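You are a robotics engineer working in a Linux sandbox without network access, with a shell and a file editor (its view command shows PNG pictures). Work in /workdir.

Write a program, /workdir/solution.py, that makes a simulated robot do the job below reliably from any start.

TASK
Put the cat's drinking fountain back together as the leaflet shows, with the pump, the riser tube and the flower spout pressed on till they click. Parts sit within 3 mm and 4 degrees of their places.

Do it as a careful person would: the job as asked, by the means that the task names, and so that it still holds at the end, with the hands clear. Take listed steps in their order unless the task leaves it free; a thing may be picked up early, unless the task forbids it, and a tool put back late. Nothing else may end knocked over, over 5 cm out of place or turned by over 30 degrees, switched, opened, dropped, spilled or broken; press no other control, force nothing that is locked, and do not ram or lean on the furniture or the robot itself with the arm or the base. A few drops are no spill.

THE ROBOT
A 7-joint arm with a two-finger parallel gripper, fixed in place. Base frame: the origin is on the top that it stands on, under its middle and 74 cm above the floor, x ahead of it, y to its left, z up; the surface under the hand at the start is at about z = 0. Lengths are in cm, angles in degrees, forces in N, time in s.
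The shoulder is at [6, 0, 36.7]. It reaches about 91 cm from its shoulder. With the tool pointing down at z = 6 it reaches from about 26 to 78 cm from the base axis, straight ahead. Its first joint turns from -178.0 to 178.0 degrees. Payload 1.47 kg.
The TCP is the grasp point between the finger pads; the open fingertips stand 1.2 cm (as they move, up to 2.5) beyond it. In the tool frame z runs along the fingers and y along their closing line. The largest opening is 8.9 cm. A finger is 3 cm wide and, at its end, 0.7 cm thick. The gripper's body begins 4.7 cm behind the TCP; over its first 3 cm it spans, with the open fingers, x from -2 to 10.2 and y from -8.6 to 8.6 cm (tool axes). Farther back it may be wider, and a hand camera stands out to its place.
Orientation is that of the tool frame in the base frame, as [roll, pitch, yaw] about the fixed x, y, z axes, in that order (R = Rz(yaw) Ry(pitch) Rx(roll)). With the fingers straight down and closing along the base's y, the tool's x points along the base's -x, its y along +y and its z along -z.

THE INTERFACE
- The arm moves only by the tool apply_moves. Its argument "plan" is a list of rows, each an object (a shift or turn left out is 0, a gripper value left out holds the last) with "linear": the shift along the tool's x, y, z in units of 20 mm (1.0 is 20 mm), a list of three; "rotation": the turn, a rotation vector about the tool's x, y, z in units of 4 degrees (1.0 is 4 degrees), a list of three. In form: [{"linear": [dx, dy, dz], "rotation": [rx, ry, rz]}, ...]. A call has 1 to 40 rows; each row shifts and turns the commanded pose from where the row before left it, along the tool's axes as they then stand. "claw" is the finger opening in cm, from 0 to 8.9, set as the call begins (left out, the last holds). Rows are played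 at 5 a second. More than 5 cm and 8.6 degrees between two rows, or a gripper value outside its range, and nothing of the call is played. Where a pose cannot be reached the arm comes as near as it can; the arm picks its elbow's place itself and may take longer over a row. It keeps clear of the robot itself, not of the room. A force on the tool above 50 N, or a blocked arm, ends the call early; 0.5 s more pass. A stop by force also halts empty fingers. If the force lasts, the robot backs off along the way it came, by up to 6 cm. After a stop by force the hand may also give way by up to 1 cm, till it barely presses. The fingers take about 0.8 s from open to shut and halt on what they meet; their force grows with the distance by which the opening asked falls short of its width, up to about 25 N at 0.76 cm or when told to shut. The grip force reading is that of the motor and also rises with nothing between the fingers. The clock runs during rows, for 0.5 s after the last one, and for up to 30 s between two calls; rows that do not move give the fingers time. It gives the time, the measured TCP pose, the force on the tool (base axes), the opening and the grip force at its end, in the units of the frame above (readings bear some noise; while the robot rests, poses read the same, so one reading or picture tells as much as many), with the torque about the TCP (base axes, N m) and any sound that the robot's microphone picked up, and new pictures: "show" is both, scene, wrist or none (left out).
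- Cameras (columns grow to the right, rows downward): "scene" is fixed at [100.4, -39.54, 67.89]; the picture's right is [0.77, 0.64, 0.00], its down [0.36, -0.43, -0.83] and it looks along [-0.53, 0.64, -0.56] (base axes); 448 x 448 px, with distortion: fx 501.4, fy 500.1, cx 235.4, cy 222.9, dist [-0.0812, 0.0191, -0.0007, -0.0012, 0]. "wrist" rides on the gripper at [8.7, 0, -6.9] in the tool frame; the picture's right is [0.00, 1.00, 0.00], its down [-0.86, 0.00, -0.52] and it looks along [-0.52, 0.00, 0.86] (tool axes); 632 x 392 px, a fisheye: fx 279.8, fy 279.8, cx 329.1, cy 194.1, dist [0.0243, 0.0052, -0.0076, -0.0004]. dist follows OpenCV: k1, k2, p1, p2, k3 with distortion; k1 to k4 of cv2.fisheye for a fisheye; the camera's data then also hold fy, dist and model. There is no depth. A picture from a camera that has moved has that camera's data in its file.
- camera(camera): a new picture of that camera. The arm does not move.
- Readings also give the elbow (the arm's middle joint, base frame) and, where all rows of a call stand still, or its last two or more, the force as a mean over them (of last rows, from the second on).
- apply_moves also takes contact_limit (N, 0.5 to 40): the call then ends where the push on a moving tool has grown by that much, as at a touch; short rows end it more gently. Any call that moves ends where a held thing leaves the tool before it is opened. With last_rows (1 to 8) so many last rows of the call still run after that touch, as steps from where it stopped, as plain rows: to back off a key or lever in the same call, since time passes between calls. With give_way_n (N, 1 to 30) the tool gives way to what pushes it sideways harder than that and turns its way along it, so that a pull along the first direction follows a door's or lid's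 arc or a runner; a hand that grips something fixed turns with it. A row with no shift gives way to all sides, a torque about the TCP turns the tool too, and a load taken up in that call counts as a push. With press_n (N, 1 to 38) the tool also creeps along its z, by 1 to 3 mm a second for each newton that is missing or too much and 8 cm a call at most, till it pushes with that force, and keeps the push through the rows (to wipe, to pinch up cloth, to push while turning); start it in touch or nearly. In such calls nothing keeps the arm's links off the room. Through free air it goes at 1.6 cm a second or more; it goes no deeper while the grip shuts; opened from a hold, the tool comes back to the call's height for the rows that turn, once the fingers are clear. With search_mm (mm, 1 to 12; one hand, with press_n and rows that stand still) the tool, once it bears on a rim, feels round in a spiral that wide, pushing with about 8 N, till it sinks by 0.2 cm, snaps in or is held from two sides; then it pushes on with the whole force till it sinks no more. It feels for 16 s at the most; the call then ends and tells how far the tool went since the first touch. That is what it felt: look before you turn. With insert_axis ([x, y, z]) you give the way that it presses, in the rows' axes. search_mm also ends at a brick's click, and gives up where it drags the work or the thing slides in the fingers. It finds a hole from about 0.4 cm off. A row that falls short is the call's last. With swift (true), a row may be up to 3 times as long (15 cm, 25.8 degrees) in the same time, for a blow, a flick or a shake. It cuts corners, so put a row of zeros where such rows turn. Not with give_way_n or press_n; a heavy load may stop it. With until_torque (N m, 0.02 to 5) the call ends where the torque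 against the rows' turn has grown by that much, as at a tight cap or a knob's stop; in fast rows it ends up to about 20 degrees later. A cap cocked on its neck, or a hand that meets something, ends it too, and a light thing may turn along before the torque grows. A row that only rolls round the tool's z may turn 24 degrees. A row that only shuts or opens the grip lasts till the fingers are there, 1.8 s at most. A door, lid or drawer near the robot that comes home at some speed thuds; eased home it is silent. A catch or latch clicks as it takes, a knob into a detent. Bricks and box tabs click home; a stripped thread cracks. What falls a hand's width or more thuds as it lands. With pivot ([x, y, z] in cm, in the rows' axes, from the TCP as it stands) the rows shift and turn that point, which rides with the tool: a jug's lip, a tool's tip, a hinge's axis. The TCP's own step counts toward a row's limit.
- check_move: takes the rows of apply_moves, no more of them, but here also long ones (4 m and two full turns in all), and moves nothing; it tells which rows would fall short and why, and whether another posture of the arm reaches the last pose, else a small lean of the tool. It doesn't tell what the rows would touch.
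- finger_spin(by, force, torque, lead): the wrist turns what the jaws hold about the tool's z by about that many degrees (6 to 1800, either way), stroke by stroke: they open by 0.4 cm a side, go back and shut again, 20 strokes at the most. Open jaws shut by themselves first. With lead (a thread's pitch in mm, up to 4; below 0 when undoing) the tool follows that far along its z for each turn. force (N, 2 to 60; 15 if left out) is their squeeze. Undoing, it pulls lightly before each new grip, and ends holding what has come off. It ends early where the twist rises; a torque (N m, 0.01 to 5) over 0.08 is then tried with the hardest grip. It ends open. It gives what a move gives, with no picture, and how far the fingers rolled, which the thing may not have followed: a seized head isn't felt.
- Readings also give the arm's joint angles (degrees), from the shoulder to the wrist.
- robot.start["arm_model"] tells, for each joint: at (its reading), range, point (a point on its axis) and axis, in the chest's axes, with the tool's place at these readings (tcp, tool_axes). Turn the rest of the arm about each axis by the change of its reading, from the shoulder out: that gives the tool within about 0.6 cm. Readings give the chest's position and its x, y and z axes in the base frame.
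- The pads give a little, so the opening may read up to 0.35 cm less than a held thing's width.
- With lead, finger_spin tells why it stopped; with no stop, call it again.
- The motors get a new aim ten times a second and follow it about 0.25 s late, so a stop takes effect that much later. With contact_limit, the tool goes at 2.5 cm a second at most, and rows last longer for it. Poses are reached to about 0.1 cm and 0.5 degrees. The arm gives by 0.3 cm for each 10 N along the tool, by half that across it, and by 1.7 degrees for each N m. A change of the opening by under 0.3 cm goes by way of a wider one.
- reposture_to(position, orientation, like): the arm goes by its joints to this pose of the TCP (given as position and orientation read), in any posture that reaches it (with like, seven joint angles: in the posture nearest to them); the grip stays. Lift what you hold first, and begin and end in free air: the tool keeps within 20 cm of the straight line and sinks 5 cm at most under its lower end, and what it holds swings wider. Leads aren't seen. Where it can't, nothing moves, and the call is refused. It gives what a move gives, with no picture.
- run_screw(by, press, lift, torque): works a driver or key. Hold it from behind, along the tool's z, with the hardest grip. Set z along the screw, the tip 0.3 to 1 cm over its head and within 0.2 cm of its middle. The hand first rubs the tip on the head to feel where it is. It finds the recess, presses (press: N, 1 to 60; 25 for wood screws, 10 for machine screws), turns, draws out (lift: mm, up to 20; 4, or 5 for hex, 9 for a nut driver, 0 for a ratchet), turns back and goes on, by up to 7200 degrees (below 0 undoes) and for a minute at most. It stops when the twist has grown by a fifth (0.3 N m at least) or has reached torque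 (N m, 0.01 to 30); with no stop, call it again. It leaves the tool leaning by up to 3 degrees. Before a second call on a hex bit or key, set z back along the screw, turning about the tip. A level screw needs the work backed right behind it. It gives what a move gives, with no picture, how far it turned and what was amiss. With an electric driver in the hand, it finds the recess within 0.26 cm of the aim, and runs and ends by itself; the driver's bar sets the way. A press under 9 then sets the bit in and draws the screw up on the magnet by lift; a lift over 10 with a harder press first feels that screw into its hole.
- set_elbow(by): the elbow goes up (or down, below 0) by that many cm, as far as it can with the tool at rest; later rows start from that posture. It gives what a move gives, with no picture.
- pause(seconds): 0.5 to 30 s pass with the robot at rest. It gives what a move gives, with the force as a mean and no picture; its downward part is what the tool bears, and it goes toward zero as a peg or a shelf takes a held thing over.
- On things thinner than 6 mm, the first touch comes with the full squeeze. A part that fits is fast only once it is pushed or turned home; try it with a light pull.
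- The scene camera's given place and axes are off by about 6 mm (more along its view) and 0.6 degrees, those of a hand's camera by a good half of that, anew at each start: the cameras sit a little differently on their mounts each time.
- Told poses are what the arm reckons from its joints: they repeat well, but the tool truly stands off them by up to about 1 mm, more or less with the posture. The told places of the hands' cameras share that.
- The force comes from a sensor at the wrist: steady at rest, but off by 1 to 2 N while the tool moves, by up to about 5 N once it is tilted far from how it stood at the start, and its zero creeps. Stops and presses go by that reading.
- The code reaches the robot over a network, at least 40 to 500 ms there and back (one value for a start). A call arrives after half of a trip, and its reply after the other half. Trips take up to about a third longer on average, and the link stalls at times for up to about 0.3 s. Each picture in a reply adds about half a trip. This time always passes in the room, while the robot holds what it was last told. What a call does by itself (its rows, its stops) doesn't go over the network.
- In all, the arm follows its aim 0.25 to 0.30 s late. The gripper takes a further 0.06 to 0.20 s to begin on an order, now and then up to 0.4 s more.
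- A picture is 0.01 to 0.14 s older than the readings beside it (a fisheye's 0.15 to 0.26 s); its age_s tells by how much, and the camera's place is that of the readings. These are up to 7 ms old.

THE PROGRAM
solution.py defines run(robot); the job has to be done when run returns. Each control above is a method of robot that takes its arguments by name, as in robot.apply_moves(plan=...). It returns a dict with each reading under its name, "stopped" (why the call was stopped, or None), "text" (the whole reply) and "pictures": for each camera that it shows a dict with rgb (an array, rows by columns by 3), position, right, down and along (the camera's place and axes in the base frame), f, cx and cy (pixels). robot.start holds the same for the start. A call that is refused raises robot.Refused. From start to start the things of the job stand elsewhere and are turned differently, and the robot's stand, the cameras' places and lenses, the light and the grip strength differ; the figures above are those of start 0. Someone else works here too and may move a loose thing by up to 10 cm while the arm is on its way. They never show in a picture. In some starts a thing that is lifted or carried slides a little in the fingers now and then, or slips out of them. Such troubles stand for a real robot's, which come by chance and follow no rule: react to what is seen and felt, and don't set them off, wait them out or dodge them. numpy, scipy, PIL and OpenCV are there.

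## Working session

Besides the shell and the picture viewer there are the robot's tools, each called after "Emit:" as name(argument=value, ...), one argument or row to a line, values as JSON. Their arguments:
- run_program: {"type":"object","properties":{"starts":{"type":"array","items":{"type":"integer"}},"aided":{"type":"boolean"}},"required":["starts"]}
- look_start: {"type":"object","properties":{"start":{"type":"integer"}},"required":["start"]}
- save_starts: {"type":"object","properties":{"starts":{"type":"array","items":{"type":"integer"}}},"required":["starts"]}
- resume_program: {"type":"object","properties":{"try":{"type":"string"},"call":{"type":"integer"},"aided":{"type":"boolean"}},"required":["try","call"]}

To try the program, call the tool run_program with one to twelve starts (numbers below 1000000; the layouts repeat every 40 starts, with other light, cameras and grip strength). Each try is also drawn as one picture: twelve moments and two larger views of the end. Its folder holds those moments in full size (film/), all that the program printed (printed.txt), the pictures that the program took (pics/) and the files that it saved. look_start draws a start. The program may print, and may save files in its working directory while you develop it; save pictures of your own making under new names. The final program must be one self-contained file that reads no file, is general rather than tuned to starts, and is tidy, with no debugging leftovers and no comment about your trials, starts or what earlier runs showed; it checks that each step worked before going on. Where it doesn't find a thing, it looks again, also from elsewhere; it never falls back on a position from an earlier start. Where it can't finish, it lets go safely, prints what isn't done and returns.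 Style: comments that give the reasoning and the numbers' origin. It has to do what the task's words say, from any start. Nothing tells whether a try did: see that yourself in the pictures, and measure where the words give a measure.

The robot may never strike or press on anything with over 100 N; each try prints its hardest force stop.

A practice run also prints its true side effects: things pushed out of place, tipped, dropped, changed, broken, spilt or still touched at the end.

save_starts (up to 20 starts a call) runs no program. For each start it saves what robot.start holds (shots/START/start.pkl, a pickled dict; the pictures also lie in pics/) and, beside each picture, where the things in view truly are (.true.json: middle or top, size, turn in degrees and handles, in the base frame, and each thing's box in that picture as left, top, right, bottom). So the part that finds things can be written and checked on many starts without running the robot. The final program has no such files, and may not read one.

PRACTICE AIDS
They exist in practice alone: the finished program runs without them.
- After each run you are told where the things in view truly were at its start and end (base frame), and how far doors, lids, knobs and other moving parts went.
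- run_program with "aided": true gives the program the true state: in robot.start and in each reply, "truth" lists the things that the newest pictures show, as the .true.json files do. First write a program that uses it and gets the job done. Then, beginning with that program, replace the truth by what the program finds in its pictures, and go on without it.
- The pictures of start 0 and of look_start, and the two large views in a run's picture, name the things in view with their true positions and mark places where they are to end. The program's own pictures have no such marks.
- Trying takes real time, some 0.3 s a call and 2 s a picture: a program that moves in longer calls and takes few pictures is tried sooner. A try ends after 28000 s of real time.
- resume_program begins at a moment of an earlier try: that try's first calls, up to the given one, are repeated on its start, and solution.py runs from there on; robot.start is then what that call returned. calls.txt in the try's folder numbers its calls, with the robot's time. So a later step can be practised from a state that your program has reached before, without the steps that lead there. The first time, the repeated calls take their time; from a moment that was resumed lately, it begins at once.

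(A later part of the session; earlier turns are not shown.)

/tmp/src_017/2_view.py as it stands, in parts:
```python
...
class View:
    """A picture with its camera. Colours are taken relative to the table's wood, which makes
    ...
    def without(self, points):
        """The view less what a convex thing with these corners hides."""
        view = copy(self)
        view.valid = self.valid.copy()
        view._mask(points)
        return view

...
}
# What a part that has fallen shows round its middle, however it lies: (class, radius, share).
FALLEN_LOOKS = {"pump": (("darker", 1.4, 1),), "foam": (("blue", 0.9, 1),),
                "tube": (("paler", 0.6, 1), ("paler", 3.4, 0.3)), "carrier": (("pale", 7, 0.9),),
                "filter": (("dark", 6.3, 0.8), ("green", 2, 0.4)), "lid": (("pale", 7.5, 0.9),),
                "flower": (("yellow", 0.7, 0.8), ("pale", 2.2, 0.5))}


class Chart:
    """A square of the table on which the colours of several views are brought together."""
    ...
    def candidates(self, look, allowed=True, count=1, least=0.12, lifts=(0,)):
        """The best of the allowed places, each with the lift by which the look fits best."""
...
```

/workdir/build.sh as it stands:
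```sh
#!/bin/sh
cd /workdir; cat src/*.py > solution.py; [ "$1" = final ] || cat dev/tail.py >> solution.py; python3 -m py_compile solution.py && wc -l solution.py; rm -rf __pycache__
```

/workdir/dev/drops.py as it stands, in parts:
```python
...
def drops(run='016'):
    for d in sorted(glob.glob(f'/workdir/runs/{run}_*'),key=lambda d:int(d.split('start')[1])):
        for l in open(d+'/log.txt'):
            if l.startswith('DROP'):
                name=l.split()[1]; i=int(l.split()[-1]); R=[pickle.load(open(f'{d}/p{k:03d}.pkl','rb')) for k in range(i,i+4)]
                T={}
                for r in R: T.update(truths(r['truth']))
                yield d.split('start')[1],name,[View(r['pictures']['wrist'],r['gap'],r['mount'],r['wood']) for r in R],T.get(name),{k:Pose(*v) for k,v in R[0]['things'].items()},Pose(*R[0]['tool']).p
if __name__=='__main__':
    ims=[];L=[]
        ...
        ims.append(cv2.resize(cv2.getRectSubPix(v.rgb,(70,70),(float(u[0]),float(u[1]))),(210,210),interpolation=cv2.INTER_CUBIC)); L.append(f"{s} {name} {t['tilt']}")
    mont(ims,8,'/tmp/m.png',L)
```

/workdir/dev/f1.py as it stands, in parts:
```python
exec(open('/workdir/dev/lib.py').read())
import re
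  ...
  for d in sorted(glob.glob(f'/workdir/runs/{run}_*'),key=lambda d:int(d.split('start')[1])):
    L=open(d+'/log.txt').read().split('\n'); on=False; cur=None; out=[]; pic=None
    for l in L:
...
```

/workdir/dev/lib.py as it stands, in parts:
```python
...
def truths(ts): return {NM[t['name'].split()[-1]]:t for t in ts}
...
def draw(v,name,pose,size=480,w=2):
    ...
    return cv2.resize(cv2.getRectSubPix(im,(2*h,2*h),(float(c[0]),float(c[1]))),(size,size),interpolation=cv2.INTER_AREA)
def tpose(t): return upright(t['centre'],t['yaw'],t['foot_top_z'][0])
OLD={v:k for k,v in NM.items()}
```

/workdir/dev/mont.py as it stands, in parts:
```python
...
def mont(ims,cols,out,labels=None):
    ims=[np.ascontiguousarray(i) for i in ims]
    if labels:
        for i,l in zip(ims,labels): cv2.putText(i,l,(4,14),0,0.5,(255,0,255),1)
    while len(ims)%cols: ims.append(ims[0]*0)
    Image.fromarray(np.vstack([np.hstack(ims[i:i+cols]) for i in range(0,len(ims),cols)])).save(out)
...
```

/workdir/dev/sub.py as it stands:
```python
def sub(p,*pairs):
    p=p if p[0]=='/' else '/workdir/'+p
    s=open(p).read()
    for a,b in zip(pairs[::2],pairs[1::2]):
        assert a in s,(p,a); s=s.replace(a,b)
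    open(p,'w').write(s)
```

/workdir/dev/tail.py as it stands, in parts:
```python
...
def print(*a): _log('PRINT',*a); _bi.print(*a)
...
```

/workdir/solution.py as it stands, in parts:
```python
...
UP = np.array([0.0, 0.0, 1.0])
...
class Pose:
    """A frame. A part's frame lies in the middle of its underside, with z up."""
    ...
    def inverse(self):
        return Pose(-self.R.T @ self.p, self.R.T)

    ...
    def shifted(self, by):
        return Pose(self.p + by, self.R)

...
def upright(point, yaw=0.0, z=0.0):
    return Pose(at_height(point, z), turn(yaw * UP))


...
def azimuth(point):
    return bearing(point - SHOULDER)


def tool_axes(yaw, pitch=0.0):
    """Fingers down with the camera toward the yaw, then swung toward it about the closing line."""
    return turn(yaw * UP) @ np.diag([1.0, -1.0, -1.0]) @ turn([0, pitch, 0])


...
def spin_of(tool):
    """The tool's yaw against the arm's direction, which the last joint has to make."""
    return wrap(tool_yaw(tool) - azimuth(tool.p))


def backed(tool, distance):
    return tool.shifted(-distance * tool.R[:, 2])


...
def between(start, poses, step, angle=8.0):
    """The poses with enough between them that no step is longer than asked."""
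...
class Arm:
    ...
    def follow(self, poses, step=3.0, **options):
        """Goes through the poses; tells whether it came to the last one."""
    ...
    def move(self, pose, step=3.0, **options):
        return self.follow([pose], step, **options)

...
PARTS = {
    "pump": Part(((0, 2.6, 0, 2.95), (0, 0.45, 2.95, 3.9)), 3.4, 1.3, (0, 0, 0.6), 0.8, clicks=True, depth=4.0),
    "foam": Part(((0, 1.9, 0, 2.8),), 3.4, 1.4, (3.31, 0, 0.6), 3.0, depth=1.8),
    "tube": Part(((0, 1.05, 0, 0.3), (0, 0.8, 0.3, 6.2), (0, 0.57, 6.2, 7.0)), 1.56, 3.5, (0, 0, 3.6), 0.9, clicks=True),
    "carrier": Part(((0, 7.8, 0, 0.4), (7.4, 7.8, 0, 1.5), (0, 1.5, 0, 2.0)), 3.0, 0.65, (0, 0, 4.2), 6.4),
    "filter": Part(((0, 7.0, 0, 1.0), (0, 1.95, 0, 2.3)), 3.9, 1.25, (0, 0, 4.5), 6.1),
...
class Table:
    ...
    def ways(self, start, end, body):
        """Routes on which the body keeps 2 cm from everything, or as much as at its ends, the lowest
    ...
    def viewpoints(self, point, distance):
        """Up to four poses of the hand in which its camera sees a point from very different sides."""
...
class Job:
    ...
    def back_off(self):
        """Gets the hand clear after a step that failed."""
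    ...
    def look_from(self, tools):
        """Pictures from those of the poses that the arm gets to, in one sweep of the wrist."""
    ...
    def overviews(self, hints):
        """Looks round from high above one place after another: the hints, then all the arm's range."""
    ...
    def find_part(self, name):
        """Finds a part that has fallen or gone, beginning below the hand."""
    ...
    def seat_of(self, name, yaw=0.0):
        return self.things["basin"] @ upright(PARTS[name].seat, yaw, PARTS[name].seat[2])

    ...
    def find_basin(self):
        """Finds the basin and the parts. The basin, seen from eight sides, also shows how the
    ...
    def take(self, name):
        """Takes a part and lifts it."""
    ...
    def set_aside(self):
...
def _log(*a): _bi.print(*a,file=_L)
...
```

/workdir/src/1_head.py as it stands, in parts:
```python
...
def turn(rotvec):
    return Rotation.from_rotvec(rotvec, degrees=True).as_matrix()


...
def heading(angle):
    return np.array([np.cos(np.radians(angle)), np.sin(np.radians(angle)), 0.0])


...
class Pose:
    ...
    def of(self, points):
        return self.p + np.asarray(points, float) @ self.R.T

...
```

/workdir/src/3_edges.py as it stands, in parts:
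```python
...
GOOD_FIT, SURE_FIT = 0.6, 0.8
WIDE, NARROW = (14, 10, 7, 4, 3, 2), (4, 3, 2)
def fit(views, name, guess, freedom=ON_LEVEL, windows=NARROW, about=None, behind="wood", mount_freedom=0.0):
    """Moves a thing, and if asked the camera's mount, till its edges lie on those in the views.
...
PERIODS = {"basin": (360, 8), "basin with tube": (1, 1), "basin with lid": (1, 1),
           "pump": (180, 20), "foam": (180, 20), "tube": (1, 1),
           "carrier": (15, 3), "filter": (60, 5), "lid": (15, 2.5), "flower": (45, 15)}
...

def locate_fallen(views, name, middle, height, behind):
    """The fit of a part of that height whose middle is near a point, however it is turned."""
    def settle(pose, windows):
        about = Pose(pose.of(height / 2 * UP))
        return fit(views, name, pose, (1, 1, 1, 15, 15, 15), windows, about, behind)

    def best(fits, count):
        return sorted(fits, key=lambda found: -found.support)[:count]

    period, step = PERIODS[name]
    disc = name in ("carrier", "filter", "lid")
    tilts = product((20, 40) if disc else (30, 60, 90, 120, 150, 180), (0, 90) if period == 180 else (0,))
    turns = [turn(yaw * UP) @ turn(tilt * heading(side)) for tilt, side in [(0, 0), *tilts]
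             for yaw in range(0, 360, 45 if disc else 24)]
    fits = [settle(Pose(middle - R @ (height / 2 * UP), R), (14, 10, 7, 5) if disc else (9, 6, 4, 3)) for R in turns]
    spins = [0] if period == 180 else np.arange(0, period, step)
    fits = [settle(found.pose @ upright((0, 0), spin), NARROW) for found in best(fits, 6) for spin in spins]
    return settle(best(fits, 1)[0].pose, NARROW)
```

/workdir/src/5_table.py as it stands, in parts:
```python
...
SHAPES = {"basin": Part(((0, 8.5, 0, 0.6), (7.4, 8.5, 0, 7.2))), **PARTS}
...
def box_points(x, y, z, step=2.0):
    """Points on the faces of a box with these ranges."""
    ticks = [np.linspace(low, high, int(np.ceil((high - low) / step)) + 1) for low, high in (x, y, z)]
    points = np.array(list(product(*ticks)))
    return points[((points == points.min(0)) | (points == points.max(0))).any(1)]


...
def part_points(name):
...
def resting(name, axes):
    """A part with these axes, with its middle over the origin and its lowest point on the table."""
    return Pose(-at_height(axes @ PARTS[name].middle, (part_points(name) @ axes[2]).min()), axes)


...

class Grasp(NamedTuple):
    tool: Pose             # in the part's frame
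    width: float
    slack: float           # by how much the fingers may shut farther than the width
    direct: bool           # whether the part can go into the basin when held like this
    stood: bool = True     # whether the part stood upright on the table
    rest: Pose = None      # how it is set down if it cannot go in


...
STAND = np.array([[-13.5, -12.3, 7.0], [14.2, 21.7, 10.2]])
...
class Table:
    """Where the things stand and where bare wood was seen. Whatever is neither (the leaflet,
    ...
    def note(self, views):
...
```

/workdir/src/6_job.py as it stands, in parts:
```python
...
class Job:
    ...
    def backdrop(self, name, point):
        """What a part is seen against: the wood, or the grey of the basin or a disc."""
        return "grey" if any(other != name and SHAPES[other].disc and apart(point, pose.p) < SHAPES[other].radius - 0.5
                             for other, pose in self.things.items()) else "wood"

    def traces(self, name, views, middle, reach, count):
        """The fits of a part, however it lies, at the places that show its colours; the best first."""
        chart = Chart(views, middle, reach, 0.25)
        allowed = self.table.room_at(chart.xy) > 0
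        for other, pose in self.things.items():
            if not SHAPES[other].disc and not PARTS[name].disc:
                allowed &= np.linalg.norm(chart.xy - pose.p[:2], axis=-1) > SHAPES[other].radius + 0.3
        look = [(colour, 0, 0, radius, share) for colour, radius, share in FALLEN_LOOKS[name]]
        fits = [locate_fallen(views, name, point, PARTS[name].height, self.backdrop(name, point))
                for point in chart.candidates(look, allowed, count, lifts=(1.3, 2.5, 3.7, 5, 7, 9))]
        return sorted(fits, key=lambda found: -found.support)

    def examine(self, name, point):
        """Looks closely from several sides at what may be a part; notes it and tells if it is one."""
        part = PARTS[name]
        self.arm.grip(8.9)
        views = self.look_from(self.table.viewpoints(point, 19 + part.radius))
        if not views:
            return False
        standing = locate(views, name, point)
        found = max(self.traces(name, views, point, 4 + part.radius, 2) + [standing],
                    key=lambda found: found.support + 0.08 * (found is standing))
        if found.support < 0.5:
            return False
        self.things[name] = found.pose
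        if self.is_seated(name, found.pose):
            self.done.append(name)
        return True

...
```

```bash
cd /workdir; cat > dev/collect.py <<'EOF'
# appended after the tail: drops each part and takes pictures of where it lies
def _work(s):
    rng=np.random.default_rng(int(abs(s.arm.pose.p.sum())*100)); arm=s.arm
    s.find_basin()
    for name in ("tube","flower","pump","foam",str(rng.choice(["carrier","filter","lid"]))):
        try:
            if name not in s.things: continue
            for _ in range(3):
                try: s.take(name); break
                except Retry as e:
                    _log('PRINT',e); s.back_off()
                    if name not in s.things: s.find_part(name)
            if not s.held: continue
            part=PARTS[name]
            end=(s.seat_of(name)@s.in_hand.inverse()).shifted((max(part.entry,7.2-part.seat[2])+2.5)*UP)
            end=Pose(end.p,tool_axes(azimuth(end.p)+spin_of(arm.aim)))
            poses=between(arm.aim,next(s.table.ways(arm.aim,end,s.body)),1.5)
            k=min(int(rng.uniform(1,11)),len(poses)-2); arm.follow(poses[:k]); arm.held_gap=0
            arm.follow(poses[k:k+3],claw=min(arm.gap+1.2,8.9)); s.held=None; arm.move(backed(arm.aim,6),1.5)
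            at=arm.aim.p; a=_S['pic']
            middle,views=next(s.overviews([at])); b=_S['pic']; t=_S['truth'][name]
            c=np.array(t['centre'])+rng.normal(0,.4,3)
            s.things[name]=upright(c,0,c[2]-part.height/2)
            close=s.look_from(s.table.viewpoints(c,19+part.radius))
            _log('CASE',name,a+1,b,_S['pic'],*at,*c)
        except Retry as e:
            _log('PRINT',e); s.back_off()
            if s.held: s.set_aside()
Job.work=_work
EOF
./build.sh; cat dev/collect.py >> solution.py; python3 -m py_compile solution.py; rm -rf __pycache__; cat dev/sub.py dev/mont.py
```

```text
1554 solution.py
def sub(p,*pairs):
    p=p if p[0]=='/' else '/workdir/'+p
    s=open(p).read()
    for a,b in zip(pairs[::2],pairs[1::2]):
        assert a in s,(p,a); s=s.replace(a,b)
    open(p,'w').write(s)
import pickle,sys,glob,numpy as np,cv2
from PIL import Image
def mont(ims,cols,out,labels=None):
    ims=[np.ascontiguousarray(i) for i in ims]
    if labels:
        for i,l in zip(ims,labels): cv2.putText(i,l,(4,14),0,0.5,(255,0,255),1)
    while len(ims)%cols: ims.append(ims[0]*0)
    Image.fromarray(np.vstack([np.hstack(ims[i:i+cols]) for i in range(0,len(ims),cols)])).save(out)
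def crop(f,w,h,z,gamma=1.0,c=(329,194)):
    im=pickle.load(open(f,'rb'))['pictures']['wrist']['rgb']
    im=im[max(0,c[1]-h):c[1]+h,c[0]-w:c[0]+w][::-1,::-1]
    im=(255*(im/255.)**gamma).astype(np.uint8)
    return cv2.resize(im,None,fx=z,fy=z,interpolation=cv2.INTER_CUBIC)
```

Emit:
run_program(
  starts=[1,2,4,5,6,7,10,11,12,14,16,17],
  aided=true,
)

```text
start 1: the program ran to its end; ended at 505 s after 269 calls; force stops 0; side effects: none; picture: runs/026_start1/film.png
truly, at the start (base frame, cm): fountain basin middle [33.9, -41.7, 3.6], turned -27.0 degrees; foam block middle [29.5, -24.0, 1.4], turned -33.0 degrees; filter carrier middle [64.1, -33.8, 1.0], turned -149.0 degrees; carbon filter middle [-8.5, -29.5, 1.2], turned -177.0 degrees; steel drinking lid middle [10.6, -39.4, 1.4], turned -172.0 degrees; cordless pump middle [28.5, -17.9, 2.0], turned 112.0 degrees; riser tube middle [35.8, -18.6, 3.5], turned -156.0 degrees; flower spout middle [45.5, -20.1, 1.4], turned 48.0 degrees
truly, at the end (base frame, cm): fountain basin middle [33.9, -41.7, 3.6], turned -27.0 degrees; foam block middle [29.5, -23.9, 1.4], turned -33.0 degrees; filter carrier middle [64.1, -33.8, 1.0], turned -149.0 degrees; carbon filter middle [-8.5, -29.5, 1.2], turned -177.0 degrees; steel drinking lid middle [10.6, -39.3, 1.4], turned -172.0 degrees; cordless pump middle [28.6, -17.9, 2.0], turned 116.0 degrees; riser tube middle [35.7, -18.5, 3.5], turned -150.0 degrees; flower spout middle [38.8, -23.2, 1.6], turned 37.0 degrees; leaflet middle [35.4, -65.2, 13.3], turned -178.0 degrees

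start 2: the program ran to its end; ended at 332 s after 231 calls; force stops 0; side effects: none; picture: runs/026_start2/film.png
truly, at the start (base frame, cm): fountain basin middle [45.7, 5.9, 3.6], turned 33.0 degrees; foam block middle [61.0, 0.7, 1.4], turned 71.0 degrees; filter carrier middle [67.4, 18.8, 1.0], turned -140.0 degrees; carbon filter middle [14.9, -26.6, 1.2], turned -105.0 degrees; steel drinking lid middle [32.7, -15.3, 1.4], turned -135.0 degrees; cordless pump middle [67.3, -2.5, 2.0], turned 144.0 degrees; riser tube middle [51.0, -16.7, 3.5], turned -151.0 degrees; flower spout middle [52.7, 24.5, 1.4], turned 162.0 degrees
truly, at the end (base frame, cm): fountain basin middle [45.7, 5.9, 3.6], turned 33.0 degrees; foam block middle [60.8, 0.7, 1.4], turned 71.0 degrees; filter carrier middle [67.4, 18.8, 1.0], turned -140.0 degrees; carbon filter middle [17.2, -25.8, 1.2], turned -100.0 degrees; steel drinking lid middle [32.7, -15.3, 1.4], turned -135.0 degrees; cordless pump middle [67.4, -2.4, 2.0], turned 141.0 degrees; riser tube middle [54.7, -15.2, 0.9], turned 70.0 degrees; flower spout middle [52.7, 24.4, 1.4], turned 162.0 degrees

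start 4: the program ran to its end; ended at 456 s after 273 calls; force stops 0; side effects: none; picture: runs/026_start4/film.png
truly, at the start (base frame, cm): fountain basin middle [33.3, -1.7, 3.6], turned 82.0 degrees; foam block middle [38.9, -26.4, 1.4], turned -148.0 degrees; filter carrier middle [60.1, -23.6, 1.0], turned 165.0 degrees; carbon filter middle [-4.2, -28.7, 1.2], turned 148.0 degrees; steel drinking lid middle [23.7, -26.7, 1.4], turned 2.0 degrees; cordless pump middle [44.2, -23.7, 2.0], turned 84.0 degrees; riser tube middle [44.4, -29.7, 3.5], turned 136.0 degrees; flower spout middle [53.3, -3.3, 1.4], turned 66.0 degrees; leaflet middle [38.8, -50.2, 13.3], turned -176.0 degrees
truly, at the end (base frame, cm): fountain basin middle [33.3, -1.7, 3.6], turned 82.0 degrees; foam block middle [35.8, -28.0, 0.9], turned 115.0 degrees; filter carrier middle [60.2, -23.7, 1.0], turned 165.0 degrees; carbon filter middle [-4.2, -28.7, 1.2], turned 148.0 degrees; steel drinking lid middle [23.7, -26.7, 1.4], turned 2.0 degrees; cordless pump middle [37.7, -18.9, 1.7], turned 94.0 degrees; riser tube middle [37.1, -22.3, 0.9], turned -136.0 degrees; flower spout middle [53.9, -15.9, 1.6], turned 67.0 degrees; fern middle [79.0, -41.0, 17.0], turned -50.0 degrees; leaflet middle [38.8, -50.2, 13.3], turned -176.0 degrees

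start 5: the program ran to its end; ended at 456 s after 237 calls; force stops 0; side effects: none; picture: runs/026_start5/film.png
truly, at the start (base frame, cm): fountain basin middle [40.3, -4.4, 3.6], turned 160.0 degrees; foam block middle [45.8, -28.1, 1.4], turned 169.0 degrees; filter carrier middle [78.2, -17.0, 1.0], turned 159.0 degrees; carbon filter middle [7.3, -30.5, 1.2], turned 171.0 degrees; steel drinking lid middle [27.1, -29.6, 1.4], turned -180.0 degrees; cordless pump middle [45.7, -37.6, 2.0], turned -13.0 degrees; riser tube middle [62.5, -25.6, 3.5], turned -2.0 degrees; flower spout middle [56.8, -3.3, 1.4], turned -14.0 degrees
truly, at the end (base frame, cm): fountain basin middle [40.3, -4.4, 3.6], turned 160.0 degrees; foam block middle [45.7, -28.1, 1.4], turned 163.0 degrees; filter carrier middle [78.1, -17.1, 1.0], turned 158.0 degrees; carbon filter middle [7.3, -30.5, 1.2], turned 171.0 degrees; steel drinking lid middle [27.1, -29.6, 1.4], turned -180.0 degrees; cordless pump middle [45.8, -36.9, 2.0], turned -13.0 degrees; riser tube middle [62.3, -25.5, 3.5], turned 4.0 degrees; flower spout middle [53.1, 4.0, 1.4], turned 60.0 degrees; fern middle [89.0, -46.0, 17.0], turned -50.0 degrees

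start 6: the program ran to its end; ended at 412 s after 288 calls; force stops 0; side effects: none; picture: runs/026_start6/film.png
truly, at the start (base frame, cm): fountain basin middle [44.5, -25.8, 3.6], turned -174.0 degrees; foam block middle [35.6, -10.3, 1.4], turned 154.0 degrees; filter carrier middle [75.5, -30.9, 1.0], turned -154.0 degrees; carbon filter middle [7.0, -23.7, 1.2], turned -175.0 degrees; steel drinking lid middle [24.5, -35.5, 1.4], turned 180.0 degrees; cordless pump middle [45.2, -12.7, 2.0], turned 11.0 degrees; riser tube middle [45.7, -40.8, 3.5], turned 162.0 degrees; flower spout middle [58.1, -15.4, 1.4], turned -96.0 degrees
truly, at the end (base frame, cm): fountain basin middle [44.5, -25.8, 3.6], turned -174.0 degrees; foam block middle [36.8, -12.4, 1.4], turned 155.0 degrees; filter carrier middle [75.5, -30.8, 1.0], turned -153.0 degrees; carbon filter middle [7.0, -23.7, 1.2], turned -175.0 degrees; steel drinking lid middle [24.5, -35.5, 1.4], turned 180.0 degrees; cordless pump middle [47.6, -9.8, 1.7], turned -23.0 degrees; riser tube middle [45.7, -36.1, 3.5], turned 174.0 degrees; flower spout middle [57.1, -25.4, 1.4], turned -93.0 degrees; fern middle [89.0, -51.0, 17.0], turned -50.0 degrees; leaflet middle [45.7, -57.7, 13.3], turned 175.0 degrees

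start 7: the program ran to its end; ended at 396 s after 237 calls; force stops 0; side effects: none; picture: runs/026_start7/film.png
truly, at the start (base frame, cm): fountain basin middle [34.7, -18.4, 3.6], turned -104.0 degrees; foam block middle [33.8, -33.6, 1.4], turned 40.0 degrees; filter carrier middle [67.9, -40.4, 1.0], turned -169.0 degrees; carbon filter middle [11.3, -24.2, 1.2], turned -180.0 degrees; steel drinking lid middle [20.6, -42.4, 1.4], turned 180.0 degrees; cordless pump middle [43.0, -44.4, 2.0], turned -6.0 degrees; riser tube middle [65.9, -14.2, 3.5], turned -91.0 degrees; flower spout middle [43.4, -34.1, 1.4], turned 16.0 degrees; leaflet middle [45.4, -64.2, 13.3], turned 180.0 degrees
truly, at the end (base frame, cm): fountain basin middle [34.7, -18.4, 3.6], turned -104.0 degrees; foam block middle [33.8, -33.8, 1.4], turned 35.0 degrees; filter carrier middle [67.9, -40.4, 1.0], turned -169.0 degrees; carbon filter middle [11.4, -24.1, 1.2], turned -180.0 degrees; steel drinking lid middle [20.6, -42.4, 1.4], turned 180.0 degrees; cordless pump middle [42.2, -38.5, 2.0], turned -3.0 degrees; riser tube middle [65.9, -14.4, 3.5], turned -100.0 degrees; flower spout middle [43.4, -34.2, 1.4], turned 8.0 degrees

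start 10: the program ran to its end; ended at 357 s after 250 calls; force stops 0; side effects: none; picture: runs/026_start10/film.png
truly, at the start (base frame, cm): fountain basin middle [47.1, 8.5, 3.6], turned -40.0 degrees; foam block middle [61.9, 13.4, 1.4], turned 131.0 degrees; filter carrier middle [66.6, 27.3, 1.0], turned -127.0 degrees; carbon filter middle [19.9, -21.8, 1.2], turned -161.0 degrees; steel drinking lid middle [42.4, -14.8, 1.4], turned -135.0 degrees; cordless pump middle [47.2, 35.9, 2.0], turned -88.0 degrees; riser tube middle [38.1, 20.9, 3.5], turned -21.0 degrees; flower spout middle [57.9, -2.3, 1.4], turned -147.0 degrees
truly, at the end (base frame, cm): fountain basin middle [47.1, 8.5, 3.6], turned -40.0 degrees; foam block middle [61.8, 13.4, 1.4], turned 124.0 degrees; filter carrier middle [66.6, 27.3, 1.0], turned -127.0 degrees; carbon filter middle [17.4, -31.0, 1.2], turned -161.0 degrees; steel drinking lid middle [42.4, -14.8, 1.4], turned -135.0 degrees; cordless pump middle [45.9, 32.6, 2.0], turned -89.0 degrees; riser tube middle [38.1, 20.8, 3.5], turned -17.0 degrees; flower spout middle [55.2, -8.4, 1.4], turned 88.0 degrees

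start 11: the program ran to its end; ended at 327 s after 235 calls; force stops 0; side effects: none; picture: runs/026_start11/film.png
truly, at the start (base frame, cm): fountain basin middle [37.8, -29.7, 3.6], turned -174.0 degrees; foam block middle [12.3, -51.1, 1.4], turned 84.0 degrees; filter carrier middle [68.0, -25.8, 1.0], turned 180.0 degrees; carbon filter middle [-5.1, -28.3, 1.2], turned 149.0 degrees; steel drinking lid middle [16.3, -36.2, 1.4], turned -170.0 degrees; cordless pump middle [36.8, -9.3, 2.0], turned -142.0 degrees; riser tube middle [33.3, -42.3, 3.5], turned 158.0 degrees; flower spout middle [45.6, -44.9, 1.4], turned 179.0 degrees
truly, at the end (base frame, cm): fountain basin middle [37.8, -29.7, 3.6], turned -174.0 degrees; filter carrier middle [67.9, -25.8, 1.0], turned 180.0 degrees; carbon filter middle [-5.1, -28.3, 1.2], turned 149.0 degrees; steel drinking lid middle [16.3, -36.2, 1.4], turned -170.0 degrees; cordless pump middle [37.5, -13.3, 2.0], turned -139.0 degrees; riser tube middle [33.5, -42.3, 3.5], turned 158.0 degrees; flower spout middle [45.5, -44.8, 1.4], turned 172.0 degrees; fern middle [79.0, -56.0, 17.0], turned -50.0 degrees

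start 12: the program ran to its end; ended at 353 s after 249 calls; force stops 0; side effects: none; picture: runs/026_start12/film.png
truly, at the start (base frame, cm): fountain basin middle [44.1, -31.4, 3.6], turned 178.0 degrees; foam block middle [26.1, -15.4, 1.4], turned -172.0 degrees; filter carrier middle [70.1, -22.5, 1.0], turned -156.0 degrees; carbon filter middle [6.6, -24.9, 1.2], turned 172.0 degrees; steel drinking lid middle [24.5, -40.5, 1.4], turned 180.0 degrees; cordless pump middle [39.8, -14.1, 2.0], turned -171.0 degrees; riser tube middle [31.7, -52.3, 3.5], turned 30.0 degrees; flower spout middle [48.5, -49.8, 1.4], turned 160.0 degrees; leaflet middle [44.9, -65.8, 13.3], turned 178.0 degrees
truly, at the end (base frame, cm): fountain basin middle [44.1, -31.4, 3.6], turned 178.0 degrees; foam block middle [26.4, -15.5, 1.4], turned -179.0 degrees; filter carrier middle [70.1, -22.5, 1.0], turned -156.0 degrees; carbon filter middle [6.3, -24.8, 1.2], turned 172.0 degrees; steel drinking lid middle [24.5, -40.5, 1.4], turned 180.0 degrees; cordless pump middle [39.5, -12.1, 2.0], turned -170.0 degrees; riser tube middle [34.4, -48.1, 3.5], turned 33.0 degrees; flower spout middle [58.6, -54.5, 1.6], turned 134.0 degrees

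start 14: the program ran to its end; ended at 353 s after 248 calls; force stops 0; side effects: none; picture: runs/026_start14/film.png
truly, at the start (base frame, cm): fountain basin middle [31.1, -40.9, 3.6], turned -168.0 degrees; foam block middle [39.3, -18.7, 1.4], turned 60.0 degrees; filter carrier middle [64.3, -30.1, 1.0], turned -178.0 degrees; carbon filter middle [-9.8, -21.6, 1.2], turned 168.0 degrees; steel drinking lid middle [10.2, -41.8, 1.4], turned -177.0 degrees; cordless pump middle [46.8, -24.7, 2.0], turned -48.0 degrees; riser tube middle [44.3, -48.2, 3.5], turned 28.0 degrees; flower spout middle [35.5, -8.3, 1.4], turned 60.0 degrees; leaflet middle [33.1, -64.8, 13.3], turned -175.0 degrees
truly, at the end (base frame, cm): fountain basin middle [31.1, -40.9, 3.6], turned -168.0 degrees; foam block middle [43.7, -20.9, 1.4], turned 66.0 degrees; filter carrier middle [64.3, -30.1, 1.0], turned -178.0 degrees; carbon filter middle [-9.8, -21.6, 1.2], turned 168.0 degrees; steel drinking lid middle [10.2, -41.8, 1.4], turned -177.0 degrees; cordless pump middle [44.6, -27.6, 2.0], turned -49.0 degrees; riser tube middle [44.2, -48.1, 3.5], turned 24.0 degrees; flower spout middle [35.5, -8.4, 1.4], turned 66.0 degrees; leaflet middle [33.1, -64.8, 13.3], turned -175.0 degrees

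start 16: the program ran to its end; ended at 354 s after 236 calls; force stops 0; side effects: none; picture: runs/026_start16/film.png
truly, at the start (base frame, cm): fountain basin middle [40.0, 33.0, 3.6], turned 0.0 degrees; foam block middle [37.2, 12.6, 1.4], turned -29.0 degrees; filter carrier middle [12.4, 37.6, 1.0], turned 15.0 degrees; carbon filter middle [79.1, 21.3, 1.2], turned -9.0 degrees; steel drinking lid middle [60.0, 40.5, 1.4], turned -1.0 degrees; cordless pump middle [41.4, 46.5, 2.0], turned 111.0 degrees; riser tube middle [43.1, 19.1, 3.5], turned 31.0 degrees; flower spout middle [32.7, 47.2, 1.4], turned -54.0 degrees; fern middle [-4.0, 56.0, 17.0], turned 130.0 degrees; leaflet middle [41.0, 63.0, 13.3], turned 3.0 degrees
truly, at the end (base frame, cm): fountain basin middle [40.0, 33.0, 3.6], turned 0.0 degrees; foam block middle [37.2, 12.6, 1.4], turned -24.0 degrees; filter carrier middle [12.4, 37.6, 1.0], turned 15.0 degrees; carbon filter middle [79.1, 21.3, 1.2], turned -9.0 degrees; steel drinking lid middle [59.0, 40.2, 1.4], turned -1.0 degrees; cordless pump middle [40.7, 45.9, 2.0], turned 104.0 degrees; riser tube middle [42.9, 19.1, 3.5], turned 32.0 degrees; flower spout middle [32.8, 47.3, 1.4], turned -54.0 degrees; leaflet middle [41.0, 63.0, 13.3], turned 3.0 degrees

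start 17: the program ran to its end; ended at 358 s after 240 calls; force stops 0; side effects: none; picture: runs/026_start17/film.png
truly, at the start (base frame, cm): fountain basin middle [36.1, 8.7, 3.6], turned -23.0 degrees; foam block middle [63.6, 20.8, 1.4], turned 161.0 degrees; filter carrier middle [16.3, 32.6, 1.0], turned 4.0 degrees; carbon filter middle [80.0, 14.3, 1.2], turned -32.0 degrees; steel drinking lid middle [62.2, 38.4, 1.4], turned 0.0 degrees; cordless pump middle [34.6, 30.7, 2.0], turned 85.0 degrees; riser tube middle [56.2, 10.9, 3.5], turned 64.0 degrees; flower spout middle [44.2, 32.0, 1.4], turned -134.0 degrees; leaflet middle [44.6, 60.6, 13.3], turned -3.0 degrees
truly, at the end (base frame, cm): fountain basin middle [36.1, 8.7, 3.6], turned -23.0 degrees; foam block middle [63.5, 20.8, 1.4], turned 164.0 degrees; filter carrier middle [16.3, 32.6, 1.0], turned 4.0 degrees; carbon filter middle [80.0, 14.3, 1.2], turned -32.0 degrees; steel drinking lid middle [62.0, 38.3, 1.4], turned 0.0 degrees; cordless pump middle [35.9, 24.5, 2.0], turned 77.0 degrees; riser tube middle [50.8, 10.6, 3.5], turned 71.0 degrees; flower spout middle [42.7, 34.6, 1.4], turned -169.0 degrees; leaflet middle [44.6, 60.6, 13.3], turned -3.0 degrees
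```

```bash
cd /workdir; cat > dev/cases.py <<'EOF'
exec(open('/workdir/dev/lib.py').read())
def load(d,k):
    return pickle.load(open(f'{d}/p{k:03d}.pkl','rb'))
def mkview(r): return View(r['pictures']['wrist'],r['gap'],r['mount'],r['wood'])
def case_list():
    out=[]
    for d in sorted(glob.glob('/workdir/runs/*'),key=lambda d:(d.split('_')[0],int(d.split('start')[1]))):
        run=d.split('/')[-1][:3]
        if run<'016' or not glob.glob(d+'/log.txt'): continue
        for l in open(d+'/log.txt'):
            w=l.split()
            if l.startswith('CASE'):
                a,b,c=map(int,w[2:5]); out.append((d,w[1],list(range(a,b+1)),list(range(b+1,c+1)),np.array(w[5:8],float),np.array(w[8:11],float)))
            if l.startswith('DROP') and run=='016':
                i=int(w[-1]); out.append((d,w[1],list(range(i,i+4)),[],None,None))
    return out
def open_case(c):
    d,name,hi,lo,at,near=c; R=[load(d,k) for k in hi]; Q=[load(d,k) for k in lo]; T={}
    for r in R+Q: T.update(truths(r['truth']))
    things={k:Pose(*v) for k,v in R[0]['things'].items() if k!=name}
    return dict(tag=d.split('/')[-1].replace('_start','/'),name=name,high=[mkview(r) for r in R],low=[mkview(r) for r in Q],t=T.get(name),T=T,things=things,at=Pose(*R[0]['tool']).p,near=near,room=R[0].get('room'),plant=R[0].get('plant'))
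if __name__=='__main__':
    for n in PARTS:
        o=[]
        for c in case_list():
            if c[1]!=n: continue
            T={}
            for k in c[2]+c[3]: T.update(truths(load(c[0],k)['truth']))
            t=T.get(n)
            if t: o.append('%s:%s/%.1f%s'%(c[0].split('/')[-1].replace('_start','.')[1:],t['tilt'],t['centre'][2],'' if t['foot_top_z'][0]<.15 else '^'))
        print(n,' '.join(o))
EOF
python3 dev/cases.py; grep -h PRINT runs/026*/log.txt | sort | uniq -c; grep -l Traceback runs/026*/log.txt
```

```text
pump 16.2:7/3.4^ 16.4:20/3.1^ 16.5:0/2.0 16.6:0/9.2^ 16.7:15/3.0^ 16.10:13/3.0^ 16.12:147/1.8 26.1:0/2.0 26.2:0/2.0 26.4:90/1.7 26.5:0/2.0 26.6:90/1.7 26.7:0/2.0 26.10:0/2.0 26.11:0/2.0 26.12:0/2.0 26.14:0/2.0 26.16:0/2.0 26.17:0/2.0
foam 16.2:28/2.4^ 16.4:0/1.4 16.5:0/1.4 16.6:0/1.4 16.7:90/0.9 16.10:90/1.7 16.11:90/0.9 16.12:0/1.4 26.1:0/1.4 26.2:0/1.4 26.4:90/0.9 26.5:0/1.4 26.6:0/1.4 26.7:0/1.4 26.10:0/1.4 26.11:90/1.7 26.12:0/1.4 26.14:0/1.4 26.16:0/1.4 26.17:0/1.4
tube 16.2:0/3.5 16.4:93/1.5 16.5:93/0.9 16.6:0/4.1^ 16.7:93/0.9 16.10:0/4.1^ 16.11:99/2.2^ 16.12:91/2.2^ 26.1:0/3.5 26.2:93/0.9 26.4:93/0.9 26.5:0/3.5 26.6:0/3.5 26.7:0/3.5 26.10:0/3.5 26.11:0/3.5 26.12:0/3.5 26.14:0/3.5 26.16:0/3.5 26.17:0/3.5
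carrier 26.4:0/1.0 26.5:0/1.0 26.6:0/1.0 26.11:0/1.0
filter 16.4:0/1.2 16.5:3/1.6 16.6:14/3.7^ 16.7:16/5.0^ 16.10:4/1.6 16.11:6/1.9 16.12:0/8.4^ 26.2:0/1.2 26.7:0/1.2 26.10:0/1.2 26.12:0/1.2
lid 26.1:0/1.4 26.14:0/1.4 26.16:0/1.4 26.17:0/1.4
flower 16.2:0/1.4 16.4:0/2.0^ 16.5:0/1.4 16.6:177/2.0^ 16.7:158/1.4 16.10:45/1.6 16.11:0/1.4 16.12:179/2.0^ 26.1:45/1.6 26.2:0/1.4 26.4:45/1.6 26.5:158/1.4 26.6:0/1.4 26.7:0/1.4 26.10:180/1.4 26.11:0/1.4 26.12:45/1.6 26.14:0/1.4 26.16:0/1.4 26.17:180/1.4
      1 PRINT the filter was moved
      1 PRINT the flower is no longer where it was
      1 PRINT the flower was moved
      1 PRINT the foam was moved
      1 PRINT the hand met something on its way to the foam
      1 PRINT the part slipped out of the fingers
```

```bash
cd /workdir; cp -r src /tmp/src_026; python3 - <<'EOF'
import sys; sys.path.insert(0,'dev')
from sub import sub
s=open('src/3_edges.py').read()
i=s.index('def locate_fallen'); open('src/3_edges.py','w').write(s[:i].rstrip()+'\n')
sub('src/5_table.py','''class Grasp(NamedTuple):''','''# The ways other than upright in which a part rests on a flat top, as turns about its x and y.
RESTS = {"pump": ((90, 0), (0, 90), (144, 0), (0, 148)), "foam": ((90, 0), (0, 90)), "tube": ((0, 93),),
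         "flower": ((0, 45), (0, 158), (0, 180))}


def locate_fallen(views, name, middle, behind):
    """The fit of a part whose middle is near a point, however it is turned. One that rests on the
    table has only three freedoms and is the surer find, so that is tried first."""
    part, (period, step) = PARTS[name], PERIODS[name]
    pixels_per_cm = np.mean([view.focal[0] / np.linalg.norm(view.camera.p - middle) for view in views])
    wide = [max(round(pixels_per_cm * part.radius ** 0.3 * size), 3) for size in (1.2, 0.8, 0.5, 0.3)]

    def best_from(guesses, freedom):
        def settle(pose, windows):
            return fit(views, name, pose, freedom, windows, Pose(pose.of(part.middle)), behind)

        def best(fits):
            return sorted(fits, key=lambda found: -found.support)

        spins = [0] if part.depth else np.arange(0, period, step)
        fits = best(settle(guess, wide) for guess in guesses)[:6]
        fits = best(settle(found.pose @ upright((0, 0), spin), NARROW) for found in fits for spin in spins)
        return settle(fits[0].pose, NARROW)

    yaws = range(0, 360, 45 if part.disc else 24)
    rests = [resting(name, turn([*tilt, 0])) for tilt in ((0, 0), *RESTS.get(name, ()))]
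    found = best_from([upright(middle, yaw) @ rest for rest in rests for yaw in yaws], (1, 1, 0, 0, 0, 15))
    if found.support < SURE_FIT - 0.1 or behind == "grey":
        tilts = product((20, 40) if part.disc else (30, 60, 90, 120, 150, 180), (0, 90) if part.depth else (0,))
        turns = [turn(yaw * UP) @ turn(tilt * heading(side)) for tilt, side in [(0, 0), *tilts] for yaw in yaws]
        free = best_from([Pose(middle - R @ part.middle, R) for R in turns], (1, 1, 1, 15, 15, 15))
        if free.support > found.support + 0.08 and free.pose.of(part_points(name))[:, 2].min() > -0.4:
            found = free
    if name == "foam" and found.pose.tilt > 100:   # it has no top or bottom
        return found._replace(pose=found.pose @ Pose(2 * part.middle, turn([180, 0, 0])))
    return found


class Grasp(NamedTuple):''')
sub('src/2_view.py','''# What a part that has fallen shows round its middle, however it lies: (class, radius, share).
FALLEN_LOOKS = {"pump": (("darker", 1.4, 1),), "foam": (("blue", 0.9, 1),),
                "tube": (("paler", 0.6, 1), ("paler", 3.4, 0.3)), "carrier": (("pale", 7, 0.9),),
                "filter": (("dark", 6.3, 0.8), ("green", 2, 0.4)), "lid": (("pale", 7.5, 0.9),),
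                "flower": (("yellow", 0.7, 0.8), ("pale", 2.2, 0.5))}
''','''# What a part that has fallen shows round its middle, however it lies: (class, radius, share).
FALLEN_LOOKS = {"pump": (("dark", 1.4, 1),), "foam": (("blue", 0.9, 1),),
                "tube": (("pale", 0.6, 1), ("pale", 3.4, 0.3)), "carrier": (("pale", 7, 0.9),),
                "filter": (("dark", 6.3, 0.8), ("green", 2, 0.4)), "lid": (("pale", 7.5, 0.9),),
                "flower": (("yellow", 0.7, 0.8), ("pale", 2.2, 0.5))}
AGAINST_GREY = {"dark": "darker", "pale": "paler"}
''')
s=open('src/6_job.py').read()
i=s.index('    def traces'); j=s.index('    def examine')
s=s[:i]+'''    def traces(self, name, views, middle, reach, count):
        """The fits of a part, however it lies, at the places that show its colours; the best first."""
        part, others = PARTS[name], {other: pose for other, pose in self.things.items() if other != name}
        size = max(part.radius, part.height / 2)
        look = [(colour, 0, 0, radius, share) for colour, radius, share in FALLEN_LOOKS[name]]
        # On the table it has wood round it, and whatever is known to be something else is left out.
        rest = views
        for corners in [box_points(*STAND.T, 5)] + [pose.of(part_points(other)) for other, pose in others.items()]:
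            rest = [view.without(corners) for view in rest]
        chart = Chart(rest, middle, reach, 0.25)
        points = chart.candidates(look + [("wood", 0, size + 0.7, size + 2, 0.6)], True, count, lifts=(0.9, 1.5))
        # In the basin or on a disc it only stands out a little.
        chart = Chart(views, middle, reach, 0.25)
        over = [np.linalg.norm(chart.xy - pose.p[:2], axis=-1) < SHAPES[other].radius + part.radius * part.disc
                for other, pose in others.items() if SHAPES[other].disc]
        if not part.disc:
            look = [(AGAINST_GREY.get(colour, colour), *ring) for colour, *ring in look]
        points += chart.candidates(look, np.any(over, 0), count, lifts=(1.3, 2.5, 3.7, 5, 7, 9))
        fits = []
        for point in points:
            fits.append(locate_fallen(views, name, point, self.backdrop(name, point)))
            if fits[-1].support > SURE_FIT:
                break
        return sorted(fits, key=lambda found: -found.support)

'''+s[j:]
open('src/6_job.py','w').write(s)
EOF
cat > dev/t8.py <<'EOF'
exec(open('/workdir/dev/cases.py').read().split('if __name__')[0])
from multiprocessing import Pool
names=[a for a in sys.argv[1:] if a in PARTS]; ALL='all' in sys.argv
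C=[c for c in case_list() if not names or c[1] in names]
def job(c):
    j=Job.__new__(Job); j.table=Table(); j.things=j.table.things; j.things.update(c['things']); j.table.plant=c['plant']; j.done=[]
    if c['room'] is not None: j.table.room=c['room'].astype(float)
    else: j.table.note(c['high'])
    return j
def show(F,c):
    t=c['t']; return ' '.join('%.2f/e%.1f/%.0f'%(f.support,np.linalg.norm(f.pose.of(PARTS[c['name']].middle)-t['centre']),f.pose.tilt) for f in F[:3])
def one(k):
    c=open_case(C[k]); t=c['t']; name=c['name']
    if not t or (not ALL and t['tilt']<2 and t['foot_top_z'][0]<.15): return None
    j=job(c); t0=time.time()
    hi=j.traces(name,c['high'],c['at'],30,3); o=f"{name} {c['tag']} t{t['tilt']}{'' if t['foot_top_z'][0]<.15 else '^'} {j.backdrop(name,t['centre'])[0]}| {show(hi,c)} {time.time()-t0:.0f}s"
    if c['low']: o+=' | '+show(j.traces(name,c['low'],c['near'],4+PARTS[name].radius,2),c)
    return o
if __name__=='__main__':
    with Pool(2) as P: print('\n'.join(sorted(filter(None,P.map(one,range(len(C)),1)),key=lambda l:l.split()[0])))
EOF
export OMP_NUM_THREADS=1; time python3 dev/t8.py
```

```text
filter 016/5 t3 w| 0.92/e0.1/5 0.77/e0.5/0 0.77/e0.5/0 17s
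filter 016/6 t14^ g| 0.36/e2.7/12 0.30/e1.3/9 0.20/e3.5/0 13s
filter 016/7 t16^ g| 0.43/e1.6/16 0.16/e4.2/0 0.13/e5.1/0 12s
filter 016/10 t4 w| 0.91/e0.1/4 0.78/e0.5/0 0.78/e0.5/0 16s
filter 016/11 t6 w| 0.84/e0.1/7 5s
filter 016/12 t0^ g| 0.92/e0.1/1 0.11/e7.7/0 0.10/e7.3/0 19s
flower 016/4 t0^ g| 1.00/e0.3/30 3s
flower 016/6 t177^ g| 1.00/e0.9/8 2s
flower 016/7 t158 w| 0.86/e0.2/158 1s
flower 016/10 t45 w| 0.90/e0.2/45 1s
flower 016/12 t179^ g| 0.91/e0.6/11 2s
flower 026/1 t45 w| 0.80/e0.0/45 2s | 0.81/e0.1/45
flower 026/4 t45 w| 0.77/e0.2/45 2s | 0.83/e0.1/45
flower 026/5 t158 w| 0.77/e0.2/158 2s | 0.64/e0.2/158
flower 026/10 t180 w| 0.93/e0.1/180 1s | 0.37/e0.2/158
flower 026/12 t45 w| 0.85/e0.1/45 2s | 0.83/e0.0/45
flower 026/17 t180 w| 0.90/e0.1/180 2s | 0.59/e0.1/180
foam 016/2 t28^ g| 0.90/e0.2/24 4s
foam 016/7 t90 w| 0.92/e0.1/90 1s
foam 016/10 t90 w| 0.91/e0.0/90 1s
foam 016/11 t90 w| 0.83/e0.1/90 1s
foam 026/4 t90 w| 0.89/e0.2/90 1s | 0.94/e0.1/90
foam 026/11 t90 w| 0.95/e0.0/90 1s | 0.97/e0.0/90
pump 016/2 t7^ g| 0.47/e43.3/133 0.42/e2.6/0 0.40/e8.1/90 31s
pump 016/4 t20^ g| 0.66/e0.1/21 0.47/e30.7/144 0.33/e26.0/90 30s
pump 016/6 t0^ w| 0.90/e0.8/179 0.45/e13.1/144 0.39/e7.2/90 20s
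pump 016/7 t15^ g| 0.64/e1.4/143 0.46/e28.4/148 0.46/e27.9/148 30s
pump 016/10 t13^ g| 0.56/e40.3/150 0.43/e1.4/144 0.39/e39.8/144 29s
pump 016/12 t147 w| 0.95/e0.1/144 2s
pump 026/4 t90 w| 0.71/e0.1/90 0.55/e23.4/108 0.47/e22.2/90 26s | 0.72/e0.1/90 0.35/e1.0/90 0.21/e9.2/90
pump 026/6 t90 w| 0.88/e0.1/90 2s | 0.76/e0.1/90
tube 016/4 t93 g| 0.48/e41.3/93 0.45/e34.4/93 0.42/e19.3/93 10s
tube 016/5 t93 w| 0.59/e28.4/110 0.59/e25.3/82 0.45/e25.3/93 11s
tube 016/6 t0^ g| 0.61/e29.4/93 0.54/e29.0/93 0.48/e30.2/109 12s
tube 016/7 t93 w| 0.62/e36.8/28 0.53/e29.5/37 0.41/e32.0/93 11s
tube 016/10 t0^ g| 0.49/e31.2/93 0.45/e26.3/93 0.40/e28.6/4 11s
tube 016/11 t99^ g| 0.48/e32.2/0 0.47/e6.1/93 0.43/e29.0/93 12s
tube 016/12 t91^ g| 0.82/e30.7/93 0.71/e26.2/28 0.45/e29.5/152 10s
tube 026/2 t93 w| 0.88/e0.2/93 0.37/e15.6/93 3s | 0.87/e0.2/92
tube 026/4 t93 w| 0.83/e0.1/93 1s | 0.70/e0.1/93 0.26/e2.2/93
real	3m26.563s
user	6m38.651s
sys	0m1.253s
```

```bash
cd /workdir; export OMP_NUM_THREADS=1; cat > dev/t9.py <<'EOF'
exec(open('/workdir/dev/t8.py').read().split('if __name__')[0].replace("names=[a for","names=[a for"))
ims=[];L=[]
for c in C:
    tag=c[0].split('/')[-1].replace('_start','/')
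    if tag not in sys.argv: continue
    c=open_case(c); n=c['name']; V=c['low'] or c['high']; t=c['t']
    f=locate_fallen(c['high']+c['low'],n,np.array(t['centre']),job(c).backdrop(n,t['centre'])); print(tag,show([f],c),t['tilt'])
    for v in V: ims.append(draw(v,n,f.pose,260)); L.append(tag)
mont(ims,4,'/tmp/m.png',L)
EOF
python3 dev/t9.py flower 026/10 026/17 026/5
```

```text
Traceback (most recent call last):
  File "/workdir/dev/t9.py", line 1, in <module>
    exec(open('/workdir/dev/t8.py').read().split('if __name__')[0].replace("names=[a for","names=[a for"))
    ~~~~^^^^^^^^^^^^^^^^^^^^^^^^^^^^^^^^^^^^^^^^^^^^^^^^^^^^^^^^^^^^^^^^^^^^^^^^^^^^^^^^^^^^^^^^^^^^^^^^^^
  File "<string>", line 1
    exec(open('/workdir/dev/cases.py').read().split('
                                                    ^
SyntaxError: unterminated string literal (detected at line 1)
```

View /tmp/m.png

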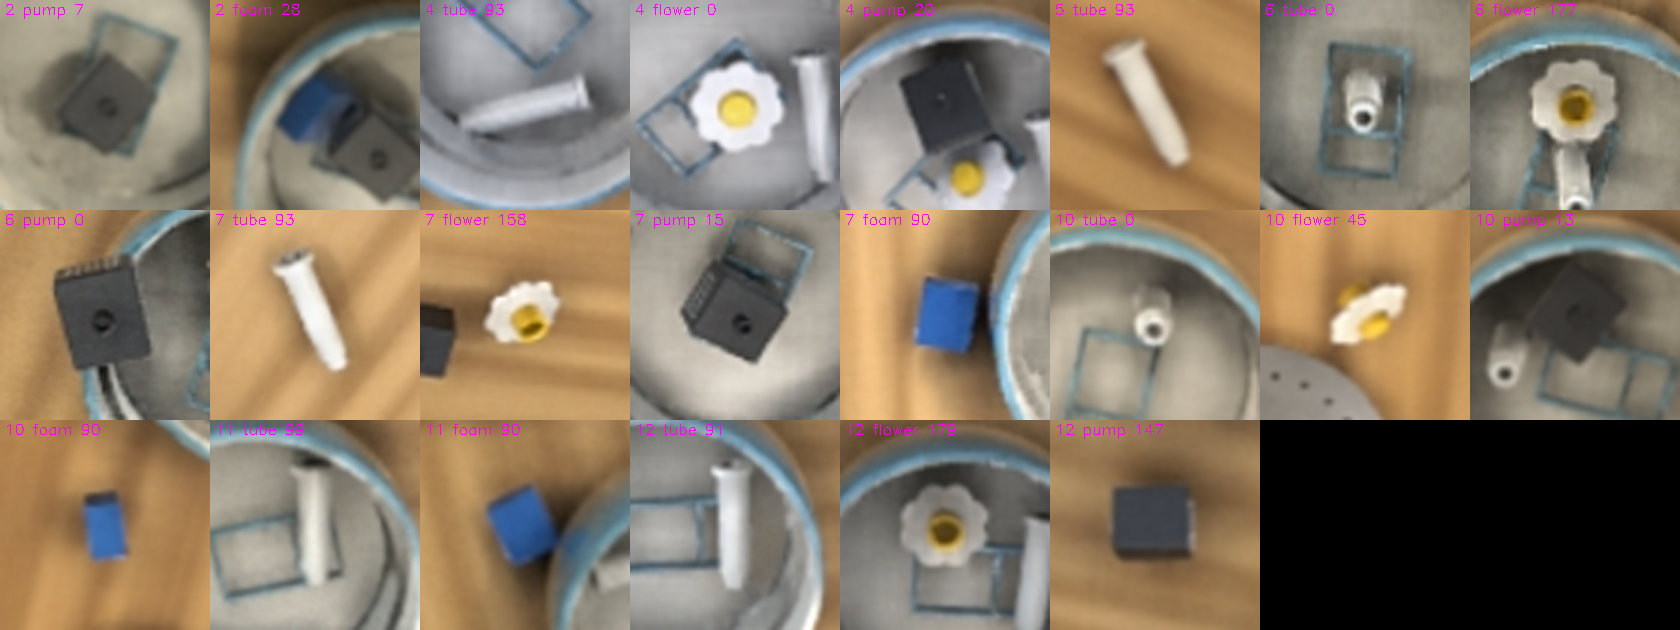

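```bash
cd /workdir; export OMP_NUM_THREADS=1; python3 - <<'EOF'
s=open('dev/cases.py').read(); i=s.index('if __name__'); open('dev/caselib.py','w').write(s[:i]+'''
def job(c):
    j=Job.__new__(Job); j.table=Table(); j.things=j.table.things; j.things.update(c['things']); j.table.plant=c['plant']; j.done=[]
    if c['room'] is not None: j.table.room=c['room'].astype(float)
    else: j.table.note(c['high'])
    return j
def show(F,c):
    t=c['t']; return ' '.join('%.2f/e%.1f/%.0f'%(f.support,np.linalg.norm(f.pose.of(PARTS[c['name']].middle)-t['centre']),f.pose.tilt) for f in F[:3])
names=[a for a in sys.argv[1:] if a in PARTS]; ALL='all' in sys.argv; TAGS=[a for a in sys.argv[1:] if '/' in a]
C=[c for c in case_list() if (not names or c[1] in names) and (not TAGS or c[0].split('/')[-1].replace('_start','/') in TAGS)]
''')
s=open('dev/t8.py').read(); open('dev/t8.py','w').write("exec(open('/workdir/dev/caselib.py').read())\nfrom multiprocessing import Pool\n"+s[s.index('def one'):])
open('dev/t9.py','w').write('''exec(open('/workdir/dev/caselib.py').read())
ims=[];L=[]
for c in C:
    c=open_case(c); n=c['name']; V=c['low'] or c['high']; t=c['t']
    f=locate_fallen(c['high']+c['low'],n,np.array(t['centre']),job(c).backdrop(n,t['centre'])); print(c['tag'],show([f],c),t['tilt'])
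    for v in V: ims.append(draw(v,n,f.pose,260)); L.append(c['tag'])
mont(ims,4,'/tmp/m.png',L)
''')
EOF
python3 dev/t9.py flower 026/10 026/17 026/5
```

```text
026/5 0.72/e0.2/158 158
026/10 0.77/e0.1/180 180
026/17 0.75/e0.1/180 180
```

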